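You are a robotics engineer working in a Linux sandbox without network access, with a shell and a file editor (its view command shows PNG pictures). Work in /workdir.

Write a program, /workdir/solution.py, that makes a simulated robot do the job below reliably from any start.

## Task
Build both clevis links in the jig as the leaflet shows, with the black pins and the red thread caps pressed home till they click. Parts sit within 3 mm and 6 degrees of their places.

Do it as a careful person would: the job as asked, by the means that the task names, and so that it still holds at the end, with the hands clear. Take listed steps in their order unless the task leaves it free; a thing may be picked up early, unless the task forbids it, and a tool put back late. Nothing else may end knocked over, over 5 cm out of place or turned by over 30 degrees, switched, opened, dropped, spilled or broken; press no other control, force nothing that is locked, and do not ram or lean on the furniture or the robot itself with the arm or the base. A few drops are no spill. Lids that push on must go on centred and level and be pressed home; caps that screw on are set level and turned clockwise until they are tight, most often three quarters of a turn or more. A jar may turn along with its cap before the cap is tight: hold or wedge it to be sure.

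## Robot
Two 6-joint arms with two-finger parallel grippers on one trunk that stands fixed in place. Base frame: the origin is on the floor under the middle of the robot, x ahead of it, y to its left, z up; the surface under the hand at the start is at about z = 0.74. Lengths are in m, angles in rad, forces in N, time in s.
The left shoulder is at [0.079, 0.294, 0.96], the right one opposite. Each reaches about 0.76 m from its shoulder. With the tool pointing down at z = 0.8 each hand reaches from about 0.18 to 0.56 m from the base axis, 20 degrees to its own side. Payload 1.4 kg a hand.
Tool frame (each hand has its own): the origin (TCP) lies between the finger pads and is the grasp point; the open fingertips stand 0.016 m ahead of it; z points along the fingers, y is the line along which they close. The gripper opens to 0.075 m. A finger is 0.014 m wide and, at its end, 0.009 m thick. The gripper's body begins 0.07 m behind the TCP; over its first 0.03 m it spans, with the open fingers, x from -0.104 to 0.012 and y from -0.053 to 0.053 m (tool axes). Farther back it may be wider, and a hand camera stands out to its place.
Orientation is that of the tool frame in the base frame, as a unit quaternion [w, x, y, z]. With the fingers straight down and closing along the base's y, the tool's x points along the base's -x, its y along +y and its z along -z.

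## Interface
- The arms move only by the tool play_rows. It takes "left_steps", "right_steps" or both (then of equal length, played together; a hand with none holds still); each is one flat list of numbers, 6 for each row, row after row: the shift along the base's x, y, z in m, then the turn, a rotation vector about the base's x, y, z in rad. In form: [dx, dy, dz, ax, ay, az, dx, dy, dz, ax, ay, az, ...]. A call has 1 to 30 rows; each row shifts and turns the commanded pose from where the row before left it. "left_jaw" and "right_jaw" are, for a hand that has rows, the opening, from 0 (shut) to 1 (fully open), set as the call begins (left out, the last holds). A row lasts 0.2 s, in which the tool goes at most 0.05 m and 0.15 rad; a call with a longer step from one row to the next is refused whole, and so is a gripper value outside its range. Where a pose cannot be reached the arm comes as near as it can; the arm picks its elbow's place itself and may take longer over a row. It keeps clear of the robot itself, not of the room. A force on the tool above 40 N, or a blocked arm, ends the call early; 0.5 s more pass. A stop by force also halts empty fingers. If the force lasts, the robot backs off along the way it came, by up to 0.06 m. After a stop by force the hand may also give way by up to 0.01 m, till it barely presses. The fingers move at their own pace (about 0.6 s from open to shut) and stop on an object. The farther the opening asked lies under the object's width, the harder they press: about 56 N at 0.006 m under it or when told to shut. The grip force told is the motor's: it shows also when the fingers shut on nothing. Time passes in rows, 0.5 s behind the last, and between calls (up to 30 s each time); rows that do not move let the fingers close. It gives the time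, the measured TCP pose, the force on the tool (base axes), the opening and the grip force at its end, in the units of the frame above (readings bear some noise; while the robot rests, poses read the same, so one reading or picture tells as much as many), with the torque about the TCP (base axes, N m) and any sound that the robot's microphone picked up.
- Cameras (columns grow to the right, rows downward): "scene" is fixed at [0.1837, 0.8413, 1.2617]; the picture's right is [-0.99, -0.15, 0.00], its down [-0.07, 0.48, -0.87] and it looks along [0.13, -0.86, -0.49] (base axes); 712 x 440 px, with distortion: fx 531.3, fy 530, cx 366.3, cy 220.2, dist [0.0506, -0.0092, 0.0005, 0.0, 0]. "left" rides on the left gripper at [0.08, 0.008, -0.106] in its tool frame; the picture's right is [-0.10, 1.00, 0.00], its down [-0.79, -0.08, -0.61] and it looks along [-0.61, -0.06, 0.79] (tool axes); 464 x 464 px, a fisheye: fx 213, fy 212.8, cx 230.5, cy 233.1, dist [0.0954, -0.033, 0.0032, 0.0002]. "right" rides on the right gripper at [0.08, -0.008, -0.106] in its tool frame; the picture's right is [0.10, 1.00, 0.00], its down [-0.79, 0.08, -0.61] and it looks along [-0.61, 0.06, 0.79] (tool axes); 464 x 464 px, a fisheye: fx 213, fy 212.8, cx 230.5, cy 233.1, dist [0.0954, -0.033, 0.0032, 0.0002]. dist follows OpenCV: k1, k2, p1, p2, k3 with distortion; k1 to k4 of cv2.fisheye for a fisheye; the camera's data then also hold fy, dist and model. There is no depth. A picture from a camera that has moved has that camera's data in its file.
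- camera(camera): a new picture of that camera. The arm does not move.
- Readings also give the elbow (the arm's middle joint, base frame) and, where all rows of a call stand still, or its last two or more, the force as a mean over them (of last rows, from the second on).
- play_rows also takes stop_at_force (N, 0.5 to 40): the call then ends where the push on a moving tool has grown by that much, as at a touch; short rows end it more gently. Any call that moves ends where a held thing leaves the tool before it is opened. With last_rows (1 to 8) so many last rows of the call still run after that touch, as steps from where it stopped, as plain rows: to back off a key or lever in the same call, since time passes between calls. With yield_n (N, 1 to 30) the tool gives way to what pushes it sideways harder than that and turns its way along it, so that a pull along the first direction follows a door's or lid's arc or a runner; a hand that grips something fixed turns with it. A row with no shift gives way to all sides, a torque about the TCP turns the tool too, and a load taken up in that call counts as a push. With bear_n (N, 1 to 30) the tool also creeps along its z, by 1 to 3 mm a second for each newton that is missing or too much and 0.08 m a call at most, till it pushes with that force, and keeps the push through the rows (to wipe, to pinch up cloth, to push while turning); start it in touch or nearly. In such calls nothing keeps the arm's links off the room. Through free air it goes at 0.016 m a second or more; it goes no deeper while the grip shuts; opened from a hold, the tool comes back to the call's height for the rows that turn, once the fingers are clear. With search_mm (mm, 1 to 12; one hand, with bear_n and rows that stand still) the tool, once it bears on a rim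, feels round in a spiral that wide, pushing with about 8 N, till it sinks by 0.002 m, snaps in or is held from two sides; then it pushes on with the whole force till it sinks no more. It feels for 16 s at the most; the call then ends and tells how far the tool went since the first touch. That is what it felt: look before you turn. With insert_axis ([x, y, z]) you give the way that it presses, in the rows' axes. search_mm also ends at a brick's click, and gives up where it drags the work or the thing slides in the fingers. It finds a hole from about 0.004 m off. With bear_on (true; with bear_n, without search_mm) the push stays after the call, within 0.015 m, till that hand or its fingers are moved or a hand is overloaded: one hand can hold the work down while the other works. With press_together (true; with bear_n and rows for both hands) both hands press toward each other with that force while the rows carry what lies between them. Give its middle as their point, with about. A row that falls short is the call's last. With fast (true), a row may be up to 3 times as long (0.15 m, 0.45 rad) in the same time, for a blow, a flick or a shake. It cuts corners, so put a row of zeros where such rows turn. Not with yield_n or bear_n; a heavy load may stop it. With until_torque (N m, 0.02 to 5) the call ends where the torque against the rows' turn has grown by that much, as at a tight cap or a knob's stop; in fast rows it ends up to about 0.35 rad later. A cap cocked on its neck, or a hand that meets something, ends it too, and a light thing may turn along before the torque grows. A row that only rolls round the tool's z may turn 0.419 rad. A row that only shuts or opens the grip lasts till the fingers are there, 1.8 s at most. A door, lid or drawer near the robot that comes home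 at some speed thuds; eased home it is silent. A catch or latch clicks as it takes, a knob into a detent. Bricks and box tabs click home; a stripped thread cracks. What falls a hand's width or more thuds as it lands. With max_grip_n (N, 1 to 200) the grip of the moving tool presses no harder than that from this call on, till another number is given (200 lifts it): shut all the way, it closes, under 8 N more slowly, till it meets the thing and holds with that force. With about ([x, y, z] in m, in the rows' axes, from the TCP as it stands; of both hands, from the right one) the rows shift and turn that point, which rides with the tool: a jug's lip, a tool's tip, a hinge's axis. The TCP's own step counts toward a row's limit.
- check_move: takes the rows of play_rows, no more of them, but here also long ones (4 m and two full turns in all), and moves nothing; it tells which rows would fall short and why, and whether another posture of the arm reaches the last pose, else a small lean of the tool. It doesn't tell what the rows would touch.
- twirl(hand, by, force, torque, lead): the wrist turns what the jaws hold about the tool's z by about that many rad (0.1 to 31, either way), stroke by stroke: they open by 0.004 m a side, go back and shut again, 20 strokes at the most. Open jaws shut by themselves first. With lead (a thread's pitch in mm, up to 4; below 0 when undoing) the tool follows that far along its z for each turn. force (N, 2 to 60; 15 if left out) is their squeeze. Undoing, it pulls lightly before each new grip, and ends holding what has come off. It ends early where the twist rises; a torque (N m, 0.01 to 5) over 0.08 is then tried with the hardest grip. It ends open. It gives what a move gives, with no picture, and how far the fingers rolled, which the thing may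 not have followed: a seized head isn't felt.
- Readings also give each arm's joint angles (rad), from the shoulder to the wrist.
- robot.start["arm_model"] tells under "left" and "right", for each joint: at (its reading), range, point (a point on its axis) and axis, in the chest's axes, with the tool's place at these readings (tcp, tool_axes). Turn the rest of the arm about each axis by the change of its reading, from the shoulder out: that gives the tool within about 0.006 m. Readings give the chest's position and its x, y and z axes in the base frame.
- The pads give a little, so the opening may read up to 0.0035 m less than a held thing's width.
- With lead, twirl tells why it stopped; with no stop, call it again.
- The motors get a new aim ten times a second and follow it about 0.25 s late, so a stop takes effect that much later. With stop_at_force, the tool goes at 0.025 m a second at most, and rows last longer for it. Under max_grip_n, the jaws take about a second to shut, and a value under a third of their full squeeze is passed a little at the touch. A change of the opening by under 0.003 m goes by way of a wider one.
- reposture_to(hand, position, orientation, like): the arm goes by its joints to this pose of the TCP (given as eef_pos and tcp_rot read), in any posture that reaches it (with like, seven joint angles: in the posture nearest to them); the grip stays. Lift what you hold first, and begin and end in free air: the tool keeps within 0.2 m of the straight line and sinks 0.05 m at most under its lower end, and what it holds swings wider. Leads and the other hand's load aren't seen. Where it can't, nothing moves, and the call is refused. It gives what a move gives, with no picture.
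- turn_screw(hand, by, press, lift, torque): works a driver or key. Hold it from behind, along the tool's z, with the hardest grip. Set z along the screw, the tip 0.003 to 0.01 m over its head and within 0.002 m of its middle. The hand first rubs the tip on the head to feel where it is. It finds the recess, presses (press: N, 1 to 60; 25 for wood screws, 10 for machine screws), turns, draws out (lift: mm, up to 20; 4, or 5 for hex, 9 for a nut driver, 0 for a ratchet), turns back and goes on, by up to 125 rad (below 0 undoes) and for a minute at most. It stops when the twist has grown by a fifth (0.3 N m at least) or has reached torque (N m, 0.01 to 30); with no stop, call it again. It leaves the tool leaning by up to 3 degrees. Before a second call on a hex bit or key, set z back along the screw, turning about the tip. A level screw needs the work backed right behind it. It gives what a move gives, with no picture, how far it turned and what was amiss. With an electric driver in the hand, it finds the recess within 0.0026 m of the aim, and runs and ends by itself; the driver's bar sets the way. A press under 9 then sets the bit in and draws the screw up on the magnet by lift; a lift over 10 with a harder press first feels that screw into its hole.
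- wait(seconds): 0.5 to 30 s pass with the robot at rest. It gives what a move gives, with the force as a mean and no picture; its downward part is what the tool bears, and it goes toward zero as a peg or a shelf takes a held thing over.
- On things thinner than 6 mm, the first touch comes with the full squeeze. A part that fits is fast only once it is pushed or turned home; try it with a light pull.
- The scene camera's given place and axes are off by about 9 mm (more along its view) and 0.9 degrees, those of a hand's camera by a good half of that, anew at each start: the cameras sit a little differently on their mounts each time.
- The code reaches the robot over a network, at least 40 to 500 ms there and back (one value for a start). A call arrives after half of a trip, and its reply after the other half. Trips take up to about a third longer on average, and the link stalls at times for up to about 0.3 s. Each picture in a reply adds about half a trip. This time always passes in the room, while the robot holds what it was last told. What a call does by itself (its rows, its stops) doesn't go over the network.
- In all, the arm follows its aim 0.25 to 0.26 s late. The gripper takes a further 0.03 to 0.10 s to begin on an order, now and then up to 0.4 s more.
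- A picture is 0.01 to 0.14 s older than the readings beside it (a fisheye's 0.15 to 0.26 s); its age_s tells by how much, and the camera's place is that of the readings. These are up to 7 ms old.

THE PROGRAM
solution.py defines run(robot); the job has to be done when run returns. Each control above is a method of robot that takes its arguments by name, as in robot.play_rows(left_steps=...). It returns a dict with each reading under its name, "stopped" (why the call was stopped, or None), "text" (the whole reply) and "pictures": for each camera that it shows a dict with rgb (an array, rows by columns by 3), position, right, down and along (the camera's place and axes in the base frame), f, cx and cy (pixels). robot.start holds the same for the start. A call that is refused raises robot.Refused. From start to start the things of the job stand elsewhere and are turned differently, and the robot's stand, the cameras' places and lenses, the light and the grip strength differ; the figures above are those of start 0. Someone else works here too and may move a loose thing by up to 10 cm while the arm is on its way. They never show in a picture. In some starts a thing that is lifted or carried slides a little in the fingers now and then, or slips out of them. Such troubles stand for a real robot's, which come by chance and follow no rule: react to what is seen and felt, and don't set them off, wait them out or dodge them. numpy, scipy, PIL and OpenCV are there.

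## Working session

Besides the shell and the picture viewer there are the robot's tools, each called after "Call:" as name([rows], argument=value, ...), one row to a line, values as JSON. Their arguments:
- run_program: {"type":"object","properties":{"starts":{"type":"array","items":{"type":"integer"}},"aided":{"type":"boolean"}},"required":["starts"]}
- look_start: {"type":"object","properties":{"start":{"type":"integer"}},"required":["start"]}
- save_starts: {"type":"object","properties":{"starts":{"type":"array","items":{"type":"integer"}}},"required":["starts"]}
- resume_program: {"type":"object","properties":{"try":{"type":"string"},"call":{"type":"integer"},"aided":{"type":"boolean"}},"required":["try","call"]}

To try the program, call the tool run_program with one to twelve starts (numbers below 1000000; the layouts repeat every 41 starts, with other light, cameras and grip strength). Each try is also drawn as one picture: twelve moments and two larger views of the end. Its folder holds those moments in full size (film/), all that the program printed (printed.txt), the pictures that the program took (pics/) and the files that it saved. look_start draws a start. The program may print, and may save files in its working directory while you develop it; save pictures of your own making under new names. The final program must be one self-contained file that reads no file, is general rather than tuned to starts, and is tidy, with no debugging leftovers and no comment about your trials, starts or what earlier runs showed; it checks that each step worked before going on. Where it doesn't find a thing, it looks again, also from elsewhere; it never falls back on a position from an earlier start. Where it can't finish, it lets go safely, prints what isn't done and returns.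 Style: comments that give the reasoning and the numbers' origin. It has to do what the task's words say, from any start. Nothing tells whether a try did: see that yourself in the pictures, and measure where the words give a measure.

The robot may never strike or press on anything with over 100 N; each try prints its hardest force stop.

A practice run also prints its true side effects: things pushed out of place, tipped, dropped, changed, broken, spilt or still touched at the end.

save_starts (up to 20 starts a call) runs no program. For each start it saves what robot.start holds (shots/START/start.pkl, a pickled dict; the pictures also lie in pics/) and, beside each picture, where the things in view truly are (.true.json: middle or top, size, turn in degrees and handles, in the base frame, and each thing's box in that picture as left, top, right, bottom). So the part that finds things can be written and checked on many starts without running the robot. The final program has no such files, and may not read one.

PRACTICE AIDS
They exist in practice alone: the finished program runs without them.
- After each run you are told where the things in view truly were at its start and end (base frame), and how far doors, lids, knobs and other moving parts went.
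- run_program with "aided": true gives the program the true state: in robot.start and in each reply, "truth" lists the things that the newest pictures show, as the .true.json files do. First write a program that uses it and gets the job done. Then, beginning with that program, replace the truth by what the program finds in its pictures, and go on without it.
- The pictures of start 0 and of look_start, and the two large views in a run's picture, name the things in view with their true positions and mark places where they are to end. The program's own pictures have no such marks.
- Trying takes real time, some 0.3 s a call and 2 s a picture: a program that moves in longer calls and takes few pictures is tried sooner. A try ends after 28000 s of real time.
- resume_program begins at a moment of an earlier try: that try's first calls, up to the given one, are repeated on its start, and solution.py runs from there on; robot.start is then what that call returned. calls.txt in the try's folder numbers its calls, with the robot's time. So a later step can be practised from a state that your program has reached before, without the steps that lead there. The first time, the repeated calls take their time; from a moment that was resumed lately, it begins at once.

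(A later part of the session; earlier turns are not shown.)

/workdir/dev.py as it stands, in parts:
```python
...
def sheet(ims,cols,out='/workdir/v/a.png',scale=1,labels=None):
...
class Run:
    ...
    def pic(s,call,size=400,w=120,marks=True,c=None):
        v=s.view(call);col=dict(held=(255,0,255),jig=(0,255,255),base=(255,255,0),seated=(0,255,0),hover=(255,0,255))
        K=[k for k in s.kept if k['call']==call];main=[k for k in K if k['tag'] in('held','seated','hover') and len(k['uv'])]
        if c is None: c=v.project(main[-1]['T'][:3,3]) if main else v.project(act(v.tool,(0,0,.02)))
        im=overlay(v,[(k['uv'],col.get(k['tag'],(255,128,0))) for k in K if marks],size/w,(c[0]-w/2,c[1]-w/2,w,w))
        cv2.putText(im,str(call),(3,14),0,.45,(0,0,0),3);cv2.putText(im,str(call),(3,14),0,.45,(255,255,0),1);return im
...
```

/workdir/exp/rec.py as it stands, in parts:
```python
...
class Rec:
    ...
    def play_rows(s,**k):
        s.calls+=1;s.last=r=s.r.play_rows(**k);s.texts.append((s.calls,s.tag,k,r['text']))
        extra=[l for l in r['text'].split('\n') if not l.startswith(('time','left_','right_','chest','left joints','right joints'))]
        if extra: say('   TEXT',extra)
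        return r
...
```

```bash
cd /workdir; for s in 20 12 7; do echo "== $s"; grep -E " (MOVE|TROUBLE|REPLAN|UNDONE|found|TEXT|BLOCKED) " runs/014_start$s/log.txt | cut -c1-170; done
```

```text
== 20
  30   37 found ['blue', 'green', 'bush', 'bush', 'bush', 'bush', 'fork', 'fork', 'fork', 'fork', 'pin', 'pin', 'pin', 'pin', 'cap', 'cap', 'cap', 'cap']
  30   37 MOVE ('blue', 'blue', 0) left cost 0.3 [0.45 0.4 0.74] 19/1/0 direct
  49   90 MOVE ('green', 'green', 0) left cost 3.5 [0.63 0.01 0.74] -65/7/38 direct
  56  100 TROUBLE the green does not lie in the fingers as it should
  57  101 TEXT ['stopped in row 1 (left hand): the held thing left the tool; the commanded pose is now the measured one']
  57  101 UNDONE [('green', 'green', 0), ('bush', 'blue', 1), ('bush', 'blue', -1), ('bush', 'green', 1), ('bush', 'green', -1), ('fork', 'blue', 1), ('fork', 'blue', -1)
== 12
  30   38 found ['blue', 'green', 'bush', 'bush', 'bush', 'bush', 'fork', 'fork', 'fork', 'fork', 'pin', 'pin', 'pin', 'pin', 'cap', 'cap', 'cap', 'cap']
  30   38 MOVE ('blue', 'blue', 0) right cost 0.0 [ 0.41 -0.12 0.74] 61/0/0 direct
  46   87 MOVE ('green', 'green', 0) left cost 0.3 [0.44 0.07 0.74] -48/0/0 direct
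  67  116 MOVE ('bush', 'green', 1) left cost 0.1 [ 0.2 -0.13 0.75] -10/0/-10 direct
  76  149 TEXT ["left hand out of reach, approached as far as the arm can: row 20 (row 20: the arm would meet the robot's body; short by 0.02 m and 0.0 rad)"]
  76  149 TROUBLE the left arm was stopped: time: 149.1 left_eef_pos: [0.1885, -0.099, 0.8532] left_tcp_rot: [-0.003, 0.496, 0.868, 0.024] left_force: [-1.1, 3.4, 0.0] le
  95  192 MOVE ('bush', 'green', 1) right cost 0.0 [ 0.36 -0.35 0.75] -70/0/0 direct
 115  219 MOVE ('bush', 'blue', 1) right cost 0.0 [ 0.51 -0.43 0.75] -70/0/1 direct
 127  238 BLOCKED [ 3.02 -0.72 7.12] -0.87
 138  246 BLOCKED [ 0.04 -2.53 11.34] 2.00
 143  251 BLOCKED [ 1.97 -0.36 9.46] 1.21
 150  257 BLOCKED [ 0.42 -1.42 9.81] 1.52
 161  268 MOVE ('bush', 'blue', -1) right cost 0.5 [ 0.21 -0.29 0.75] -50/0/-10 direct
 182  295 MOVE ('bush', 'green', -1) right cost 0.3 [ 0.19 -0.13 0.75] 30/0/-10 direct
 188  307 TROUBLE the bush does not lie in the fingers as it should
 198  326 MOVE ('bush', 'green', -1) right cost 0.7 [ 0.19 -0.13 0.75] 40/0/-20 direct
 207  341 TROUBLE the fingers did not get the bush
 209  344 TEXT ["right hand out of reach, approached as far as the arm can: row 3 (row 3: the arm would meet the robot's body; short by 0.01 m and 0.0 rad)"]
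 209  344 UNDONE [('bush', 'green', -1), ('fork', 'blue', 1), ('fork', 'blue', -1), ('fork', 'green', 1), ('fork', 'green', -1), ('pin', 'blue', 1), ('pin', 'blue', -1), 
== 7
  30   42 found ['blue', 'green', 'bush', 'bush', 'bush', 'bush', 'fork', 'fork', 'fork', 'fork', 'pin', 'pin', 'pin', 'pin', 'cap', 'cap', 'cap', 'cap']
  30   42 MOVE ('blue', 'blue', 0) right cost 0.4 [ 0.51 -0.06 0.74] 91/1/10 direct
  47   93 MOVE ('green', 'green', 0) left cost 0.5 [0.57 0.21 0.74] 87/1/0 direct
  71  131 MOVE ('bush', 'green', 1) left cost 0.2 [0.56 0.08 0.75] 90/0/-10 direct
  88  165 MOVE ('bush', 'green', -1) right cost 0.3 [ 0.38 -0.24 0.75] -60/0/0 direct
 109  197 MOVE ('bush', 'blue', 1) right cost 0.0 [ 0.49 -0.4 0.75] -10/0/0 direct
 206  453 MOVE ('fork', 'green', -1) left cost 0.1 [0.42 0.28 0.75] 55/0/9 direct
 228  484 MOVE ('fork', 'blue', 1) left cost 0.7 [0.49 0.09 0.75] 76/1/0 direct
 248  515 MOVE ('fork', 'green', 1) right cost 0.8 [0.27 0.18 0.75] 98/0/20 direct
 275  552 MOVE ('pin', 'blue', 1) right cost 0.0 [ 0.31 -0.19 0.76] -50/0/0 direct
 290  583 TEXT ['heard: snap']
 294  587 MOVE ('pin', 'green', 1) right cost 0.0 [ 0.33 -0.37 0.76] -110/0/0 direct
 313  621 TEXT ['heard: snap']
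 317  625 MOVE ('pin', 'green', -1) right cost 0.0 [ 0.44 -0.18 0.76] 0/0/-1 direct
 331  647 TEXT ['heard: snap']
 335  651 MOVE ('cap', 'green', -1) right cost 3.0 [ 0.49 -0.27 0.75] 0/0/11 direct
 349  672 BLOCKED [-0.28 -1.24 23.02] 2.00
 356  678 BLOCKED [-0.12 0.23 22. ] 2.00
 365  687 BLOCKED [ 1.17 0.75 20.38] 0.82
 374  698 TEXT ['heard: snap']
 378  702 MOVE ('cap', 'green', 1) right cost 8.2 [ 0.49 -0.23 0.75] 90/1/0 via [ 0.38 -0.22 0.75]
 391  743 MOVE ('cap', 'green', 1) right cost 2.7 [ 0.38 -0.22 0.75] 0/0/15 direct
 410  769 BLOCKED [-1.71 1.08 16.4 ] 2.00
 415  774 BLOCKED [ 0.07 0.48 18.04] 1.32
 424  782 BLOCKED [ 2.45 2.26 18.94] 0.51
 432  794 TEXT ['heard: snap']
 449  857 UNDONE [('bush', 'blue', -1), ('fork', 'blue', -1), ('pin', 'blue', -1), ('cap', 'blue', 1), ('cap', 'blue', -1)]
```

```bash
cd /workdir; ./lg 14 7 109 206 " (held|jig|base|settle|carry|width) " | cut -c1-190 | head -70; for s in 8; do echo "== $s"; grep -E " (MOVE|TROUBLE|REPLAN|UNDONE|found|TEXT) " runs/014_start$s/log.txt | cut -c1-150; done
```

```text
 109  197 SEATED m0.80 l118 [ 0.66 -1.18 1.14 1.45 -0.16 0.02]
 109  197 MOVE ('bush', 'blue', 1) right cost 0.0 [ 0.49 -0.4 0.75] -10/0/0 direct
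 111  202 hover [ 0.76 -3.16 0.05 -0.04 -0.16 0. ] True
 121  218 line_up [-0.03 0.45 1.42] [0.17 0.02 0.07]
 122  220 advance [0. 0. 0.6] [-0.02 -0.75 3.4 ] 
 123  222 press 2 [ 0.36 0.23 3.11 -0.13 -0.08 0.06] 
 127  226 SEATED m0.94 l118 [ 0.07 -0.39 -0.46 0.54 -0.03 -0.01]
 129  232 look_at [ 0.49 -0.25 0.74] right ['fork', 'fork', 'fork', 'fork', 'pin', 'pin', 'pin', 'pin', 'cap', 'cap', 'cap', 'cap', 'bush', 'cap']
 131  236 look_at [ 0.27 -0.38 0.74] right ['fork', 'fork', 'fork', 'fork', 'pin', 'pin', 'pin', 'pin', 'cap', 'cap', 'cap', 'cap', 'bush', 'cap']
 133  245 look_at [ 0.44 -0.38 0.74] right ['fork', 'fork', 'fork', 'fork', 'pin', 'pin', 'pin', 'pin', 'cap', 'cap', 'cap', 'cap', 'bush', 'cap']
 135  249 look_at [ 0.62 -0.38 0.74] right ['fork', 'fork', 'fork', 'fork', 'pin', 'pin', 'pin', 'pin', 'cap', 'cap', 'cap', 'cap', 'bush', 'cap']
 137  254 look_at [ 0.27 -0.22 0.74] right ['fork', 'fork', 'fork', 'fork', 'pin', 'pin', 'pin', 'pin', 'cap', 'cap', 'cap', 'cap', 'bush', 'cap']
 139  263 look_at [ 0.44 -0.22 0.74] right ['fork', 'fork', 'fork', 'fork', 'pin', 'pin', 'pin', 'pin', 'cap', 'cap', 'cap', 'cap', 'bush', 'cap']
 141  267 look_at [ 0.62 -0.22 0.74] right ['fork', 'fork', 'fork', 'fork', 'pin', 'pin', 'pin', 'pin', 'cap', 'cap', 'cap', 'cap', 'cap', 'bush']
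 143  272 look_at [ 0.27 -0.07 0.74] right ['fork', 'fork', 'fork', 'fork', 'pin', 'pin', 'pin', 'cap', 'cap', 'cap', 'cap', 'cap', 'bush', 'pin']
 145  282 look_at [ 0.44 -0.07 0.74] right ['fork', 'fork', 'fork', 'fork', 'pin', 'pin', 'pin', 'cap', 'cap', 'cap', 'cap', 'cap', 'bush', 'pin']
 147  286 look_at [ 0.62 -0.07 0.74] right ['fork', 'fork', 'fork', 'fork', 'pin', 'pin', 'pin', 'cap', 'cap', 'cap', 'cap', 'cap', 'bush', 'pin']
 149  292 look_at [0.27 0.07 0.74] right ['fork', 'fork', 'fork', 'fork', 'pin', 'pin', 'pin', 'cap', 'cap', 'cap', 'cap', 'cap', 'bush', 'pin']
 151  300 look_at [0.44 0.07 0.74] right ['fork', 'fork', 'fork', 'fork', 'pin', 'pin', 'pin', 'cap', 'cap', 'cap', 'cap', 'cap', 'bush', 'pin']
 153  304 look_at [0.62 0.07 0.74] right ['fork', 'fork', 'fork', 'fork', 'pin', 'pin', 'pin', 'cap', 'cap', 'cap', 'cap', 'cap', 'bush', 'pin']
 156  314 look_at [0.27 0.22 0.74] left ['fork', 'fork', 'fork', 'fork', 'pin', 'pin', 'pin', 'cap', 'cap', 'cap', 'cap', 'cap', 'bush', 'pin']
 158  321 look_at [0.44 0.22 0.74] left ['fork', 'fork', 'fork', 'fork', 'pin', 'pin', 'pin', 'cap', 'cap', 'cap', 'cap', 'cap', 'bush', 'pin']
 160  325 look_at [0.62 0.22 0.74] left ['fork', 'fork', 'fork', 'fork', 'pin', 'pin', 'pin', 'cap', 'cap', 'cap', 'cap', 'cap', 'bush', 'pin']
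 162  331 look_at [0.27 0.38 0.74] left ['fork', 'fork', 'fork', 'fork', 'pin', 'pin', 'pin', 'cap', 'cap', 'cap', 'cap', 'cap', 'bush', 'pin']
 164  338 look_at [0.44 0.38 0.74] left ['fork', 'fork', 'fork', 'fork', 'pin', 'pin', 'pin', 'cap', 'cap', 'cap', 'cap', 'cap', 'bush', 'pin']
 166  343 look_at [0.62 0.38 0.74] left ['fork', 'fork', 'fork', 'fork', 'pin', 'pin', 'pin', 'cap', 'cap', 'cap', 'cap', 'cap', 'bush', 'pin']
 169  350 look_at [ 0.49 -0.25 0.74] right ['fork', 'fork', 'fork', 'fork', 'pin', 'pin', 'pin', 'cap', 'cap', 'cap', 'cap', 'bush', 'pin', 'cap']
 171  356 look_at [ 0.27 -0.38 0.74] right ['fork', 'fork', 'fork', 'fork', 'pin', 'pin', 'pin', 'cap', 'cap', 'cap', 'cap', 'bush', 'pin', 'cap']
 173  364 look_at [ 0.44 -0.38 0.74] right ['fork', 'fork', 'fork', 'fork', 'pin', 'pin', 'pin', 'cap', 'cap', 'cap', 'cap', 'bush', 'pin', 'cap']
 175  368 look_at [ 0.62 -0.38 0.74] right ['fork', 'fork', 'fork', 'fork', 'pin', 'pin', 'pin', 'cap', 'cap', 'cap', 'cap', 'bush', 'pin', 'cap']
 177  373 look_at [ 0.27 -0.22 0.74] right ['fork', 'fork', 'fork', 'fork', 'pin', 'pin', 'pin', 'cap', 'cap', 'cap', 'cap', 'bush', 'pin', 'cap']
 179  380 look_at [ 0.44 -0.22 0.74] right ['fork', 'fork', 'fork', 'fork', 'pin', 'pin', 'pin', 'cap', 'cap', 'cap', 'cap', 'bush', 'pin', 'cap']
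 181  385 look_at [ 0.62 -0.22 0.74] right ['fork', 'fork', 'fork', 'fork', 'pin', 'pin', 'pin', 'cap', 'cap', 'cap', 'cap', 'bush', 'pin', 'cap']
 183  390 look_at [ 0.27 -0.07 0.74] right ['fork', 'fork', 'fork', 'fork', 'pin', 'pin', 'pin', 'cap', 'cap', 'cap', 'cap', 'bush', 'pin', 'cap']
 185  397 look_at [ 0.44 -0.07 0.74] right ['fork', 'fork', 'fork', 'fork', 'pin', 'pin', 'pin', 'cap', 'cap', 'cap', 'cap', 'bush', 'pin', 'cap']
 187  401 look_at [ 0.62 -0.07 0.74] right ['fork', 'fork', 'fork', 'fork', 'pin', 'pin', 'pin', 'cap', 'cap', 'cap', 'cap', 'bush', 'pin', 'cap']
 189  406 look_at [0.27 0.07 0.74] right ['fork', 'fork', 'fork', 'fork', 'pin', 'pin', 'pin', 'cap', 'cap', 'cap', 'cap', 'bush', 'pin', 'cap']
 191  411 look_at [0.44 0.07 0.74] right ['fork', 'fork', 'fork', 'fork', 'pin', 'pin', 'pin', 'cap', 'cap', 'cap', 'cap', 'bush', 'pin', 'cap']
 193  414 look_at [0.62 0.07 0.74] right ['fork', 'fork', 'fork', 'fork', 'pin', 'pin', 'pin', 'cap', 'cap', 'cap', 'cap', 'bush', 'pin', 'cap']
 195  418 look_at [0.27 0.22 0.74] right ['fork', 'fork', 'fork', 'fork', 'pin', 'pin', 'pin', 'cap', 'cap', 'cap', 'cap', 'bush', 'pin', 'cap']
 198  430 look_at [0.44 0.22 0.74] left ['fork', 'fork', 'fork', 'fork', 'pin', 'pin', 'pin', 'cap', 'cap', 'cap', 'cap', 'bush', 'pin', 'cap']
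 200  436 look_at [0.62 0.22 0.74] left ['fork', 'fork', 'fork', 'fork', 'pin', 'pin', 'pin', 'cap', 'cap', 'cap', 'cap', 'bush', 'pin', 'cap']
 202  441 look_at [0.27 0.38 0.74] left ['fork', 'fork', 'fork', 'fork', 'pin', 'pin', 'pin', 'cap', 'cap', 'cap', 'cap', 'bush', 'pin', 'cap']
 204  449 look_at [0.44 0.38 0.74] left ['fork', 'fork', 'fork', 'fork', 'pin', 'pin', 'pin', 'cap', 'cap', 'cap', 'cap', 'bush', 'pin', 'cap']
 206  453 look_at [0.62 0.38 0.74] left ['fork', 'fork', 'fork', 'fork', 'pin', 'pin', 'pin', 'cap', 'cap', 'cap', 'cap', 'bush', 'pin', 'cap']
 206  453 MOVE ('fork', 'green', -1) left cost 0.1 [0.42 0.28 0.75] 55/0/9 direct
== 8
  30   45 found ['blue', 'green', 'bush', 'bush', 'bush', 'bush', 'fork', 'fork', 'fork', 'fork', 'pin', 'pin', 'pin', 'pin', 'cap', 'cap', 'cap', 'ca
  30   45 MOVE ('blue', 'blue', 0) left cost 0.3 [ 0.24 -0.1 0.74] -45/-1/1 direct
  48   99 MOVE ('green', 'green', 0) left cost 0.0 [0.48 0.35 0.74] 94/0/0 direct
  66  132 MOVE ('bush', 'green', 1) left cost 0.1 [ 0.48 -0.02 0.75] 70/0/-10 direct
  90  173 MOVE ('bush', 'green', -1) right cost 0.3 [ 0.37 -0.14 0.75] 80/0/0 direct
 114  211 MOVE ('bush', 'blue', -1) right cost 0.0 [ 0.45 -0.32 0.75] -20/0/0 direct
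 133  241 MOVE ('bush', 'blue', 1) left cost 0.8 [0.56 0.06 0.75] 90/0/-10 direct
 157  282 MOVE ('fork', 'green', -1) left cost 0.0 [0.37 0.38 0.75] 92/0/0 direct
 181  324 MOVE ('fork', 'blue', -1) left cost 0.0 [0.43 0.19 0.75] 61/0/-1 direct
 247  427 TROUBLE the fork does not slide on
 256  445 MOVE ('fork', 'blue', -1) left cost 0.3 [0.28 0.33 0.75] 100/-1/-1 direct
 277  481 MOVE ('fork', 'green', 1) left cost 1.0 [0.37 0.28 0.75] -80/0/11 direct
 303  515 TROUBLE the fork is not home
 391  718 MOVE ('fork', 'blue', 1) left cost 0.4 [0.44 0.19 0.75] 60/0/-1 direct
 498  942 MOVE ('pin', 'blue', 1) left cost 0.0 [0.48 0.1 0.76] 40/1/0 direct
 517  975 TEXT ['heard: snap']
 521  979 MOVE ('pin', 'green', -1) right cost 0.3 [ 0.35 -0.32 0.76] -30/0/-1 direct
 542 1014 TEXT ['heard: snap']
 546 1018 MOVE ('pin', 'blue', -1) right cost 0.0 [ 0.53 -0.26 0.76] 60/0/-1 direct
 568 1055 TEXT ['heard: snap']
 572 1059 MOVE ('cap', 'blue', -1) right cost 2.7 [ 0.44 -0.12 0.76] -4/0/22 direct
 610 1110 TEXT ['heard: snap']
 614 1114 MOVE ('cap', 'blue', 1) left cost 3.0 [ 0.45 -0.08 0.76] -4/0/22 direct
 637 1152 TEXT ['heard: snap']
 641 1156 MOVE ('cap', 'green', -1) right cost 8.9 [ 0.44 -0.16 0.75] 85/0/0 via [0.42 0. 0.75]
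 656 1200 MOVE ('cap', 'green', -1) left cost 3.4 [0.42 0. 0.75] 30/0/0 direct
 783 1342 TROUBLE the cap does not go in
 873 1593 UNDONE [('fork', 'green', 1), ('pin', 'green', 1), ('cap', 'green', 1), ('cap', 'green', -1)]
```

```bash
cd /workdir; for s in 4 3; do echo "== $s"; grep -E " (MOVE|TROUBLE|REPLAN|UNDONE|TEXT) " runs/014_start$s/log.txt | cut -c1-130; done
```

```text
== 4
  30   44 MOVE ('blue', 'blue', 0) left cost 1.1 [0.55 0.02 0.74] 89/1/-15 direct
  53  107 MOVE ('green', 'green', 0) left cost 0.2 [0.56 0.17 0.74] -1/0/10 direct
  76  140 MOVE ('bush', 'blue', 1) left cost 0.0 [ 0.29 -0.12 0.75] -110/0/0 direct
  98  171 MOVE ('bush', 'green', 1) left cost 0.2 [ 0.32 -0.18 0.75] 50/0/-10 direct
 117  202 MOVE ('bush', 'green', -1) left cost 0.4 [ 0.5 -0.01 0.75] 80/0/-10 direct
 136  233 MOVE ('bush', 'blue', -1) right cost 2.3 [ 0.72 -0.31 0.75] 30/0/50 direct
 143  248 MOVE ('bush', 'blue', -1) right cost 10.2 [ 0.73 -0.31 0.75] 30/0/50 direct
 149  264 MOVE ('bush', 'blue', -1) right cost 10.7 [ 0.73 -0.31 0.75] 30/0/50 direct
 155  282 TROUBLE the fingers did not get the bush
 159  288 MOVE ('bush', 'blue', -1) right cost 33.0 [ 0.74 -0.29 0.75] 20/0/50 direct
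 165  305 MOVE ('bush', 'blue', -1) right cost 35.1 [ 0.74 -0.29 0.75] 20/0/50 direct
 171  322 MOVE ('bush', 'blue', -1) right cost 32.4 [ 0.74 -0.3 0.75] 20/0/50 direct
 177  339 MOVE ('bush', 'blue', -1) right cost 34.4 [ 0.74 -0.29 0.75] 20/0/50 direct
 183  356 MOVE ('bush', 'blue', -1) right cost 34.6 [ 0.74 -0.29 0.75] 20/0/50 direct
 189  372 MOVE ('bush', 'blue', -1) right cost 34.3 [ 0.74 -0.3 0.75] 20/0/50 direct
 195  388 MOVE ('bush', 'blue', -1) right cost 33.0 [ 0.74 -0.3 0.75] 20/0/50 direct
 201  405 MOVE ('bush', 'blue', -1) right cost 34.1 [ 0.74 -0.29 0.75] 20/0/50 direct
 207  421 MOVE ('bush', 'blue', -1) right cost 33.7 [ 0.74 -0.3 0.75] 20/0/50 direct
 213  438 TROUBLE the fingers did not get the bush
 296  686 MOVE ('fork', 'green', -1) left cost 0.0 [0.3 0.25 0.75] 83/1/-1 direct
 334  738 MOVE ('fork', 'blue', 1) left cost 0.4 [0.48 0.23 0.75] 87/0/0 direct
 356  772 MOVE ('fork', 'green', 1) left cost 0.9 [0.44 0.25 0.75] -69/0/10 direct
 382  807 TROUBLE the fork is not home
 470 1101 MOVE ('fork', 'green', 1) left cost 3.4 [0.57 0.26 0.75] 48/1/29 via [ 0.38 -0.14 0.75]
 482 1128 MOVE ('fork', 'green', 1) right cost 0.8 [ 0.38 -0.14 0.75] 0/0/20 direct
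 576 1284 TEXT ['stops so far: 1', 'stopped in row 21 (right hand): the arm was blocked (hand on something outside); the commanded
 576 1284 TROUBLE the right arm was stopped: stopped in row 21 (right hand): the arm was blocked (hand on something outside); the 
 577 1286 TEXT ['stops so far: 1']
 578 1288 TEXT ['stops so far: 1']
 579 1292 TEXT ['stops so far: 1']
 580 1296 TEXT ['stops so far: 1']
 581 1297 TEXT ['stops so far: 1']
 582 1298 TEXT ['stops so far: 1']
 583 1300 TEXT ['stops so far: 1']
 584 1302 TEXT ['stops so far: 1']
 585 1302 MOVE ('fork', 'green', 1) right cost 0.9 [ 0.29 -0.16 0.75] 36/-1/20 direct
 586 1316 TEXT ['stops so far: 1']
 588 1319 TEXT ['stops so far: 1']
 589 1320 TEXT ['stops so far: 1']
 590 1323 TEXT ['stops so far: 1']
 592 1336 TEXT ['stops so far: 1']
 594 1359 TEXT ['stops so far: 1']
 596 1364 TEXT ['stops so far: 1']
 598 1376 TEXT ['stops so far: 1']
 600 1380 TEXT ['stops so far: 1']
 602 1386 TEXT ['stops so far: 1']
 603 1386 MOVE ('fork', 'green', 1) left cost 1.3 [ 0.29 -0.16 0.75] -144/1/0 direct
 604 1401 TEXT ['stops so far: 1']
 605 1406 TEXT ['stops so far: 1']
 607 1409 TEXT ['stops so far: 1']
 608 1410 TEXT ['stops so far: 1']
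 609 1416 TEXT ['stops so far: 1']
 610 1416 MOVE ('fork', 'green', 1) left cost 1.7 [ 0.29 -0.17 0.75] 35/0/0 direct
 611 1434 TEXT ['stops so far: 1']
 613 1438 TEXT ['stops so far: 1']
 614 1439 TEXT ['stops so far: 1']
 615 1440 TEXT ['stops so far: 1']
 616 1441 TEXT ['stops so far: 1']
 617 1443 TEXT ['stops so far: 1']
 619 1447 TEXT ['stops so far: 1']
 621 1449 TEXT ['stops so far: 1']
 623 1451 TEXT ['stops so far: 1']
 625 1453 TEXT ['stops so far: 1']
 627 1455 TEXT ['stops so far: 1']
 629 1458 TEXT ['stops so far: 1']
 631 1460 TEXT ['stops so far: 1']
 633 1462 TEXT ['stops so far: 1']
 635 1464 TEXT ['stops so far: 1']
 637 1468 TEXT ['stops so far: 1']
 639 1474 TEXT ['stops so far: 1']
 641 1478 TEXT ['stops so far: 1']
 642 1480 TEXT ['stops so far: 1']
 644 1482 TEXT ['stops so far: 1']
 646 1484 TEXT ['stops so far: 1']
 648 1487 TEXT ['stops so far: 1']
 650 1491 TEXT ['stops so far: 1']
 652 1497 TEXT ['stops so far: 1']
 654 1500 TEXT ['stops so far: 1']
 655 1502 TEXT ['stops so far: 1']
 657 1505 TEXT ['stops so far: 1']
 659 1507 TEXT ['stops so far: 1']
 661 1510 TEXT ['stops so far: 1']
 663 1514 TEXT ['stops so far: 1']
 665 1519 TEXT ['stops so far: 1']
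 667 1523 TEXT ['stops so far: 1']
 668 1525 TEXT ['stops so far: 1']
 670 1527 TEXT ['stops so far: 2, the hardest at 40 N', 'stopped in row 5 (left hand): the force on the tool passed its limit at 4
 670 1527 TROUBLE the left arm was stopped: stopped in row 5 (left hand): the force on the tool passed its limit at 40 N (the read
 671 1529 TEXT ['stops so far: 2, the hardest at 40 N']
 672 1531 TEXT ['stops so far: 2, the hardest at 40 N']
 673 1533 TEXT ['stops so far: 3, the hardest at 40 N', 'stopped in row 9 (left hand): the force on the tool passed its limit at 4
 673 1533 UNDONE [('bush', 'blue', -1), ('fork', 'blue', -1), ('fork', 'green', 1), ('pin', 'blue', 1), ('pin', 'blue', -1), ('pin
== 3
  30   42 MOVE ('blue', 'blue', 0) left cost 0.4 [0.54 0.05 0.74] -58/0/11 direct
  49   95 MOVE ('green', 'green', 0) left cost 2.9 [0.64 0.06 0.74] -56/-1/45 direct
  72  128 MOVE ('bush', 'green', -1) right cost 0.3 [ 0.44 -0.2 0.75] -20/0/0 direct
  95  161 MOVE ('bush', 'green', 1) right cost 0.0 [ 0.35 -0.21 0.75] 40/0/0 direct
 113  189 MOVE ('bush', 'blue', -1) right cost 0.0 [ 0.43 -0.15 0.75] 30/0/1 direct
 131  216 MOVE ('bush', 'blue', 1) right cost 1.2 [ 0.64 -0.05 0.75] 20/0/38 direct
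 137  228 TEXT ['stopped in row 2 (right hand): the held thing left the tool; the commanded pose is now the measured one']
 137  228 TROUBLE the right arm was stopped: stopped in row 2 (right hand): the held thing left the tool; the commanded pose is no
 141  234 MOVE ('bush', 'blue', 1) right cost 1.9 [ 0.66 -0.05 0.75] 0/0/44 direct
 147  249 TROUBLE the fingers did not get the bush
 151  254 MOVE ('bush', 'blue', 1) right cost 3.4 [ 0.67 -0.06 0.75] 0/0/44 direct
 262  370 TROUBLE the bush does not go in
 271  385 MOVE ('bush', 'blue', 1) right cost 4.4 [ 0.67 -0.05 0.75] 0/0/44 direct
 275  395 TROUBLE the fingers did not get the bush
 279  399 MOVE ('bush', 'blue', 1) right cost 7.2 [ 0.67 -0.05 0.75] 0/0/44 direct
 286  414 TROUBLE the fingers did not get the bush
 453  922 MOVE ('fork', 'green', -1) left cost 0.0 [0.47 0.28 0.75] 105/-1/-2 direct
 544 1038 TROUBLE the fork does not slide on
 638 1390 MOVE ('fork', 'green', -1) left cost 0.0 [0.41 0.29 0.75] 109/0/-1 direct
 710 1484 MOVE ('fork', 'green', 1) left cost 1.7 [0.59 0.21 0.75] -91/10/11 direct
 716 1496 MOVE ('fork', 'blue', -1) left cost 0.6 [0.59 0.35 0.75] 24/0/20 direct
 741 1537 MOVE ('fork', 'green', 1) left cost 1.7 [0.32 0.3 0.75] 70/1/-2 direct
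 807 1624 MOVE ('pin', 'green', 1) right cost 0.3 [ 0.49 -0.33 0.76] 0/0/-1 direct
 827 1666 TROUBLE the pin sticks
 836 1682 MOVE ('pin', 'blue', -1) right cost 0.0 [ 0.42 -0.3 0.76] 60/0/-1 direct
 856 1713 TEXT ['heard: snap']
 860 1717 MOVE ('pin', 'green', 1) right cost 0.4 [ 0.55 -0.07 0.76] 140/0/-10 direct
 884 1761 TROUBLE the pin sticks
 894 1783 MOVE ('pin', 'green', 1) right cost 1.9 [ 0.75 -0.23 0.76] 10/0/51 direct
 898 1794 TROUBLE the fingers did not get the pin
 902 1799 MOVE ('pin', 'green', 1) right cost 0.4 [ 0.49 -0.33 0.76] 40/0/-1 direct
 927 1841 TROUBLE the pin sticks
 936 1857 MOVE ('pin', 'green', 1) right cost 0.9 [ 0.55 -0.07 0.76] 140/0/-20 direct
 960 1902 TROUBLE the pin sticks
 970 1924 MOVE ('pin', 'green', 1) right cost 0.1 [ 0.49 -0.33 0.76] 60/0/9 direct
 989 1964 TROUBLE the pin sticks
 998 1981 MOVE ('pin', 'green', 1) right cost 0.8 [ 0.55 -0.07 0.76] 140/0/-10 direct
1017 2020 TROUBLE the pin sticks
1027 2043 MOVE ('pin', 'green', 1) right cost 0.9 [ 0.49 -0.33 0.76] 60/0/9 direct
1043 2074 TEXT ['heard: snap']
1047 2078 MOVE ('pin', 'green', -1) left cost 2.1 [ 0.55 -0.07 0.76] 0/0/44 direct
1067 2114 TEXT ['heard: snap']
1071 2118 MOVE ('cap', 'blue', -1) right cost 3.0 [ 0.49 -0.21 0.76] -1/0/46 direct
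1080 2137 TEXT ['stopped in row 15 (right hand): the held thing left the tool; the commanded pose is now the measured one']
1080 2137 TROUBLE the right arm was stopped: stopped in row 15 (right hand): the held thing left the tool; the commanded pose is n
1085 2144 MOVE ('cap', 'blue', -1) right cost 2.7 [ 0.5 -0.13 0.75] -2/0/11 direct
1091 2170 MOVE ('cap', 'blue', -1) right cost 2.7 [ 0.44 -0.22 0.75] -37/0/35 direct
1140 2240 TEXT ['stops so far: 1, the hardest at 40 N', 'stopped in row 2 (right hand): the force on the tool passed its limit at 
1140 2240 TROUBLE the right arm was stopped: stopped in row 2 (right hand): the force on the tool passed its limit at 40 N (the re
1141 2241 TEXT ['stops so far: 1, the hardest at 40 N']
1142 2243 TEXT ['stops so far: 1, the hardest at 40 N']
1143 2249 TEXT ['stops so far: 1, the hardest at 40 N']
1144 2252 TEXT ['stops so far: 1, the hardest at 40 N']
1145 2253 TEXT ['stops so far: 1, the hardest at 40 N']
1146 2254 TEXT ['stops so far: 1, the hardest at 40 N']
1147 2256 TEXT ['stops so far: 1, the hardest at 40 N']
1148 2259 TEXT ['stops so far: 1, the hardest at 40 N']
1149 2259 MOVE ('cap', 'blue', -1) right cost 3.4 [ 0.47 -0.09 0.76] 53/-10/0 direct
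1150 2269 TEXT ['stops so far: 1, the hardest at 40 N']
1152 2272 TEXT ['stops so far: 1, the hardest at 40 N']
1153 2273 TEXT ['stops so far: 1, the hardest at 40 N']
1154 2277 TEXT ['stops so far: 1, the hardest at 40 N']
1156 2289 TEXT ['stops so far: 1, the hardest at 40 N']
1157 2289 MOVE ('cap', 'blue', -1) right cost 4.8 [ 0.45 -0.18 0.75] 77/-10/-12 direct
1158 2299 TEXT ['stops so far: 1, the hardest at 40 N']
1160 2302 TEXT ['stops so far: 1, the hardest at 40 N']
1161 2304 TEXT ['stops so far: 1, the hardest at 40 N']
1162 2307 TEXT ['stops so far: 1, the hardest at 40 N']
1164 2319 TEXT ['stops so far: 1, the hardest at 40 N']
1165 2319 MOVE ('cap', 'blue', -1) right cost 3.5 [ 0.45 -0.18 0.75] 75/-10/12 direct
1166 2325 TEXT ['stops so far: 1, the hardest at 40 N']
1168 2329 TEXT ['stops so far: 1, the hardest at 40 N']
1169 2331 TEXT ['stops so far: 1, the hardest at 40 N']
1170 2335 TEXT ['stops so far: 1, the hardest at 40 N']
1171 2335 MOVE ('cap', 'green', -1) right cost 4.3 [ 0.4 -0.29 0.75] -20/0/35 direct
1172 2349 TEXT ['stops so far: 1, the hardest at 40 N']
1174 2352 TEXT ['stops so far: 1, the hardest at 40 N']
1175 2354 TEXT ['stops so far: 1, the hardest at 40 N']
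1176 2357 TEXT ['stops so far: 1, the hardest at 40 N']
1177 2357 MOVE ('cap', 'blue', -1) right cost 3.9 [ 0.45 -0.18 0.75] 75/-10/22 direct
1178 2368 TEXT ['stops so far: 1, the hardest at 40 N']
1180 2374 TEXT ['stops so far: 1, the hardest at 40 N']
1181 2376 TEXT ['stops so far: 1, the hardest at 40 N']
1182 2377 TEXT ['stops so far: 1, the hardest at 40 N']
1183 2378 TEXT ['stops so far: 1, the hardest at 40 N']
1184 2380 TEXT ['stops so far: 1, the hardest at 40 N']
1185 2381 TEXT ['stops so far: 1, the hardest at 40 N']
1186 2382 TEXT ['stops so far: 1, the hardest at 40 N']
1186 2382 TROUBLE the fingers did not get the cap
1187 2384 TEXT ['stops so far: 1, the hardest at 40 N']
1188 2385 TEXT ['stops so far: 1, the hardest at 40 N']
1189 2389 TEXT ['stops so far: 1, the hardest at 40 N']
1190 2389 MOVE ('cap', 'blue', -1) right cost 3.1 [ 0.4 -0.29 0.75] -20/0/22 direct
1191 2403 TEXT ['stops so far: 1, the hardest at 40 N']
1193 2406 TEXT ['stops so far: 1, the hardest at 40 N']
1194 2407 TEXT ['stops so far: 1, the hardest at 40 N']
1195 2408 TEXT ['stops so far: 1, the hardest at 40 N']
1196 2410 TEXT ['stops so far: 1, the hardest at 40 N']
1197 2411 TEXT ['stops so far: 1, the hardest at 40 N']
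1198 2412 TEXT ['stops so far: 1, the hardest at 40 N']
1199 2413 TEXT ['stops so far: 1, the hardest at 40 N']
1200 2414 TEXT ['stops so far: 1, the hardest at 40 N']
1202 2420 TEXT ['stops so far: 1, the hardest at 40 N']
1204 2422 TEXT ['stops so far: 1, the hardest at 40 N']
1206 2423 TEXT ['stops so far: 1, the hardest at 40 N']
1208 2425 TEXT ['stops so far: 1, the hardest at 40 N']
1210 2427 TEXT ['stops so far: 1, the hardest at 40 N']
1212 2430 TEXT ['stops so far: 1, the hardest at 40 N']
1214 2432 TEXT ['stops so far: 1, the hardest at 40 N']
1215 2433 TEXT ['stops so far: 1, the hardest at 40 N']
1217 2435 TEXT ['stops so far: 1, the hardest at 40 N']
1219 2437 TEXT ['stops so far: 1, the hardest at 40 N']
1221 2438 TEXT ['stops so far: 1, the hardest at 40 N']
1223 2441 TEXT ['stops so far: 1, the hardest at 40 N']
1225 2443 TEXT ['stops so far: 1, the hardest at 40 N']
1226 2444 TEXT ['stops so far: 1, the hardest at 40 N']
1228 2446 TEXT ['stops so far: 1, the hardest at 40 N']
1230 2448 TEXT ['stops so far: 1, the hardest at 40 N']
1232 2450 TEXT ['stops so far: 1, the hardest at 40 N']
1234 2452 TEXT ['stops so far: 1, the hardest at 40 N']
1236 2454 TEXT ['stops so far: 1, the hardest at 40 N']
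1237 2455 TEXT ['stops so far: 1, the hardest at 40 N']
1239 2457 TEXT ['stops so far: 1, the hardest at 40 N']
1241 2458 TEXT ['stops so far: 1, the hardest at 40 N']
1243 2460 TEXT ['stops so far: 1, the hardest at 40 N']
1245 2462 TEXT ['stops so far: 1, the hardest at 40 N']
1247 2464 TEXT ['stops so far: 1, the hardest at 40 N']
1248 2466 TEXT ['stops so far: 1, the hardest at 40 N']
1250 2468 TEXT ['stops so far: 1, the hardest at 40 N']
1252 2469 TEXT ['stops so far: 1, the hardest at 40 N']
1254 2471 TEXT ['stops so far: 1, the hardest at 40 N']
1256 2474 TEXT ['stops so far: 1, the hardest at 40 N']
1258 2476 TEXT ['stops so far: 1, the hardest at 40 N']
1259 2477 TEXT ['stops so far: 1, the hardest at 40 N']
1261 2478 TEXT ['stops so far: 1, the hardest at 40 N']
1263 2480 TEXT ['stops so far: 1, the hardest at 40 N']
1265 2482 TEXT ['stops so far: 1, the hardest at 40 N']
1267 2484 TEXT ['stops so far: 1, the hardest at 40 N']
1269 2486 TEXT ['stops so far: 1, the hardest at 40 N']
1270 2488 TEXT ['stops so far: 1, the hardest at 40 N']
1272 2489 TEXT ['stops so far: 1, the hardest at 40 N']
1274 2491 TEXT ['stops so far: 1, the hardest at 40 N']
1276 2493 TEXT ['stops so far: 1, the hardest at 40 N']
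1278 2495 TEXT ['stops so far: 1, the hardest at 40 N']
1280 2497 TEXT ['stops so far: 1, the hardest at 40 N']
1281 2498 TEXT ['stops so far: 1, the hardest at 40 N']
1283 2500 TEXT ['stops so far: 1, the hardest at 40 N']
1285 2502 TEXT ['stops so far: 1, the hardest at 40 N']
1287 2504 TEXT ['stops so far: 1, the hardest at 40 N']
1289 2506 TEXT ['stops so far: 1, the hardest at 40 N']
1291 2508 TEXT ['stops so far: 1, the hardest at 40 N']
1292 2509 TEXT ['stops so far: 1, the hardest at 40 N']
1294 2511 TEXT ['stops so far: 1, the hardest at 40 N']
1296 2512 TEXT ['stops so far: 1, the hardest at 40 N']
1298 2514 TEXT ['stops so far: 1, the hardest at 40 N']
1300 2516 TEXT ['stops so far: 1, the hardest at 40 N']
1302 2518 TEXT ['stops so far: 1, the hardest at 40 N']
1303 2519 TEXT ['stops so far: 1, the hardest at 40 N']
1305 2521 TEXT ['stops so far: 1, the hardest at 40 N']
1307 2522 TEXT ['stops so far: 1, the hardest at 40 N']
1309 2524 TEXT ['stops so far: 1, the hardest at 40 N']
1311 2526 TEXT ['stops so far: 1, the hardest at 40 N']
1313 2528 TEXT ['stops so far: 1, the hardest at 40 N']
1314 2529 TEXT ['stops so far: 1, the hardest at 40 N']
1316 2531 TEXT ['stops so far: 1, the hardest at 40 N']
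1318 2532 TEXT ['stops so far: 1, the hardest at 40 N']
1320 2534 TEXT ['stops so far: 1, the hardest at 40 N']
1322 2536 TEXT ['stops so far: 1, the hardest at 40 N']
1324 2538 TEXT ['stops so far: 1, the hardest at 40 N']
1325 2539 TEXT ['stops so far: 1, the hardest at 40 N']
1327 2541 TEXT ['stops so far: 1, the hardest at 40 N']
1329 2543 TEXT ['stops so far: 1, the hardest at 40 N']
1331 2544 TEXT ['stops so far: 1, the hardest at 40 N']
1333 2546 TEXT ['stops so far: 1, the hardest at 40 N']
1335 2548 TEXT ['stops so far: 1, the hardest at 40 N']
1335 2548 TROUBLE the cap does not go in
1336 2549 TEXT ['stops so far: 1, the hardest at 40 N']
1337 2550 TEXT ['stops so far: 1, the hardest at 40 N']
1338 2556 TEXT ['stops so far: 2, the hardest at 40 N', 'stopped in row 22 (right hand): the force on the tool passed its limit at
1338 2556 UNDONE [('bush', 'blue', 1), ('fork', 'blue', 1), ('pin', 'blue', 1), ('cap', 'blue', 1), ('cap', 'blue', -1), ('cap', '
```

```bash
cd /workdir; cat > lg <<'E'
#!/bin/bash
# lg run start [from to] [pattern to drop]
awk -v a=${3:-0} -v b=${4:-99999} '$1>=a && $1<=b' /workdir/runs/$(printf %03d $1)_start$2/log.txt | grep -v -E "TEXT \['stops so far: [^']*'\]" | grep -v -E "${5:- (held|jig|base|settle|carry|hover|width) }" | cut -c1-${W:-150}
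E
sed -i "s/'left joints','right joints'))/'left joints','right joints','stops so far'))/" exp/rec.py
./lg 14 4 136 156 XXX; ./lg 14 3 131 150 XXX; ./lg 14 20 49 57 XXX
cat > /tmp/a.py <<'E'
exec(open('/workdir/dev.py').read())
R=Run(14,4);print([c for c in R.pics if 135<c<157])
R2=Run(14,3);print([c for c in R2.pics if 130<c<152])
R3=Run(14,20);print([c for c in R3.pics if 48<c<58])
ims=[R.pic(c,330,200) for c in [c for c in R.pics if 135<c<157][:4]]+[R2.pic(c,330,200) for c in [c for c in R2.pics if 131<c<152][:4]]+[R3.pic(c,330,250) for c in R3.pics if 49<c<58]
sheet(ims,4)
E
python3 /tmp/a.py
```

```text
 136  233 jig m0.99 l837 [ 0.4 -0.6 1.06 -0.13 0.15 0.06] [0.06 0.16 0.13]
 136  233 base m0.53 l324 [-0.06 -0.05 0.03 0.01 0.04 2.41]
 136  233 SEATED m0.82 l116 [ 0.18 -0.15 1.18 0.63 0.13 0. ]
 136  233 MOVE ('bush', 'blue', -1) right cost 2.3 [ 0.72 -0.31 0.75] 30/0/50 direct
 139  241 hover [0. 0. 0. 0. 0. 0.] False
 139  241 REPLAN
 143  248 look_at [ 0.72 -0.31 0.74] right ['fork', 'fork', 'fork', 'fork', 'pin', 'pin', 'pin', 'pin', 'cap', 'cap', 'cap', 'cap', 'bush']
 143  248 MOVE ('bush', 'blue', -1) right cost 10.2 [ 0.73 -0.31 0.75] 30/0/50 direct
 145  256 hover [0. 0. 0. 0. 0. 0.] False
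 145  256 REPLAN
 149  264 look_at [ 0.73 -0.31 0.74] right ['fork', 'fork', 'fork', 'fork', 'pin', 'pin', 'pin', 'pin', 'cap', 'cap', 'cap', 'cap', 'bush']
 149  264 MOVE ('bush', 'blue', -1) right cost 10.7 [ 0.73 -0.31 0.75] 30/0/50 direct
 151  275 hover [-2.18 -4.66 -0.52 -0.32 0.42 -0. ] True
 152  279 settle [ 0.1 -1.05 -1.83]
 153  280 settle [1.45 0.34 3.42]
 154  281 settle [ 0.12 -0.06 0.06]
 155  282 width 0.20 19.60 [-0.1 -0. 0.02 -0. 0.05 0. ]
 155  282 TROUBLE the fingers did not get the bush
 131  216 jig m0.97 l856 [ 0.32 0.62 -0.26 -0.01 0.05 -0.13] [0.04 0.12 0.1 ]
 131  216 base m0.68 l572 [ 0.13 0.09 0.21 0.06 -0.15 -0.46]
 131  216 SEATED m0.88 l119 [ 0.03 -0.08 -0.24 -0.13 0.27 0.04]
 131  216 MOVE ('bush', 'blue', 1) right cost 1.2 [ 0.64 -0.05 0.75] 20/0/38 direct
 133  222 hover [-3.26 0.84 -0.32 -0.23 0.59 -0. ] True
 134  225 settle [-1.08 -1.25 -2.11]
 135  226 settle [0.95 0.96 1.19]
 136  227 settle [-0.97 -1.05 -0.53]
 137  228 TEXT ['stopped in row 2 (right hand): the held thing left the tool; the commanded pose is now the measured one']
 137  228 TROUBLE the right arm was stopped: stopped in row 2 (right hand): the held thing left the tool; the commanded pose is now the measured one
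 141  234 look_at [ 0.64 -0.05 0.74] right ['fork', 'fork', 'fork', 'fork', 'pin', 'pin', 'pin', 'cap', 'cap', 'cap', 'pin', 'bush', 'cap']
 141  234 MOVE ('bush', 'blue', 1) right cost 1.9 [ 0.66 -0.05 0.75] 0/0/44 direct
 143  241 hover [-0.87 -1.86 -0.32 0.03 0.43 0. ] True
 144  245 settle [ 1.03 0.94 -1.39]
 145  246 settle [ 0.12 -0.36 -1.15]
 146  248 settle [-0.48 -0.66 -0.54]
 147  249 width 0.00 19.60 [ 0.72 -0. 0.06 -0. 0.28 -0. ]
 147  249 TROUBLE the fingers did not get the bush
  49   90 jig m0.98 l1168 [-0.74 -1.19 0.74 -0.11 0.06 -0.04] [0.06 0.08 0.11]
  49   90 SEATED m0.99 l502 [ 0.59 -0.16 0.89 -0.47 -0.19 0. ]
  49   90 MOVE ('green', 'green', 0) left cost 3.5 [0.63 0.01 0.74] -65/7/38 direct
  51   94 hover [-1.1 -2.53 -0.35 -0.08 0.23 0.26] True
  52   97 settle [-1.01 0.7 -3.67]
  53   98 settle [-1.11 0.19 -0.09]
  54   99 width 24.50 25.00 [ 0.5 -0. -0.41 0. 0.15 -0. ]
  56  100 held [ 0.69 -0.87 -0.36 0.51 -0.49 1.18] m0.01 s0.03 l248
  56  100 SLID? [11.92 -2.24 9.98 1.94 10.68 2.11] m0.01>0.17 s0.03>0.16
  56  100 TROUBLE the green does not lie in the fingers as it should
  57  101 TEXT ['stopped in row 1 (left hand): the held thing left the tool; the commanded pose is now the measured one']
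  57  101 above exception, another exception occurred: Traceback (most recent call last): File "solution.py", line 1954, in run job.build() ~~~~~~~~~^
  57  101 UNDONE [('green', 'green', 0), ('bush', 'blue', 1), ('bush', 'blue', -1), ('bush', 'green', 1), ('bush', 'green', -1), ('fork', 'blue', 1), 
[136, 139, 143, 145, 149, 151]
[131, 133, 141, 143, 151]
[49, 51, 56]
```

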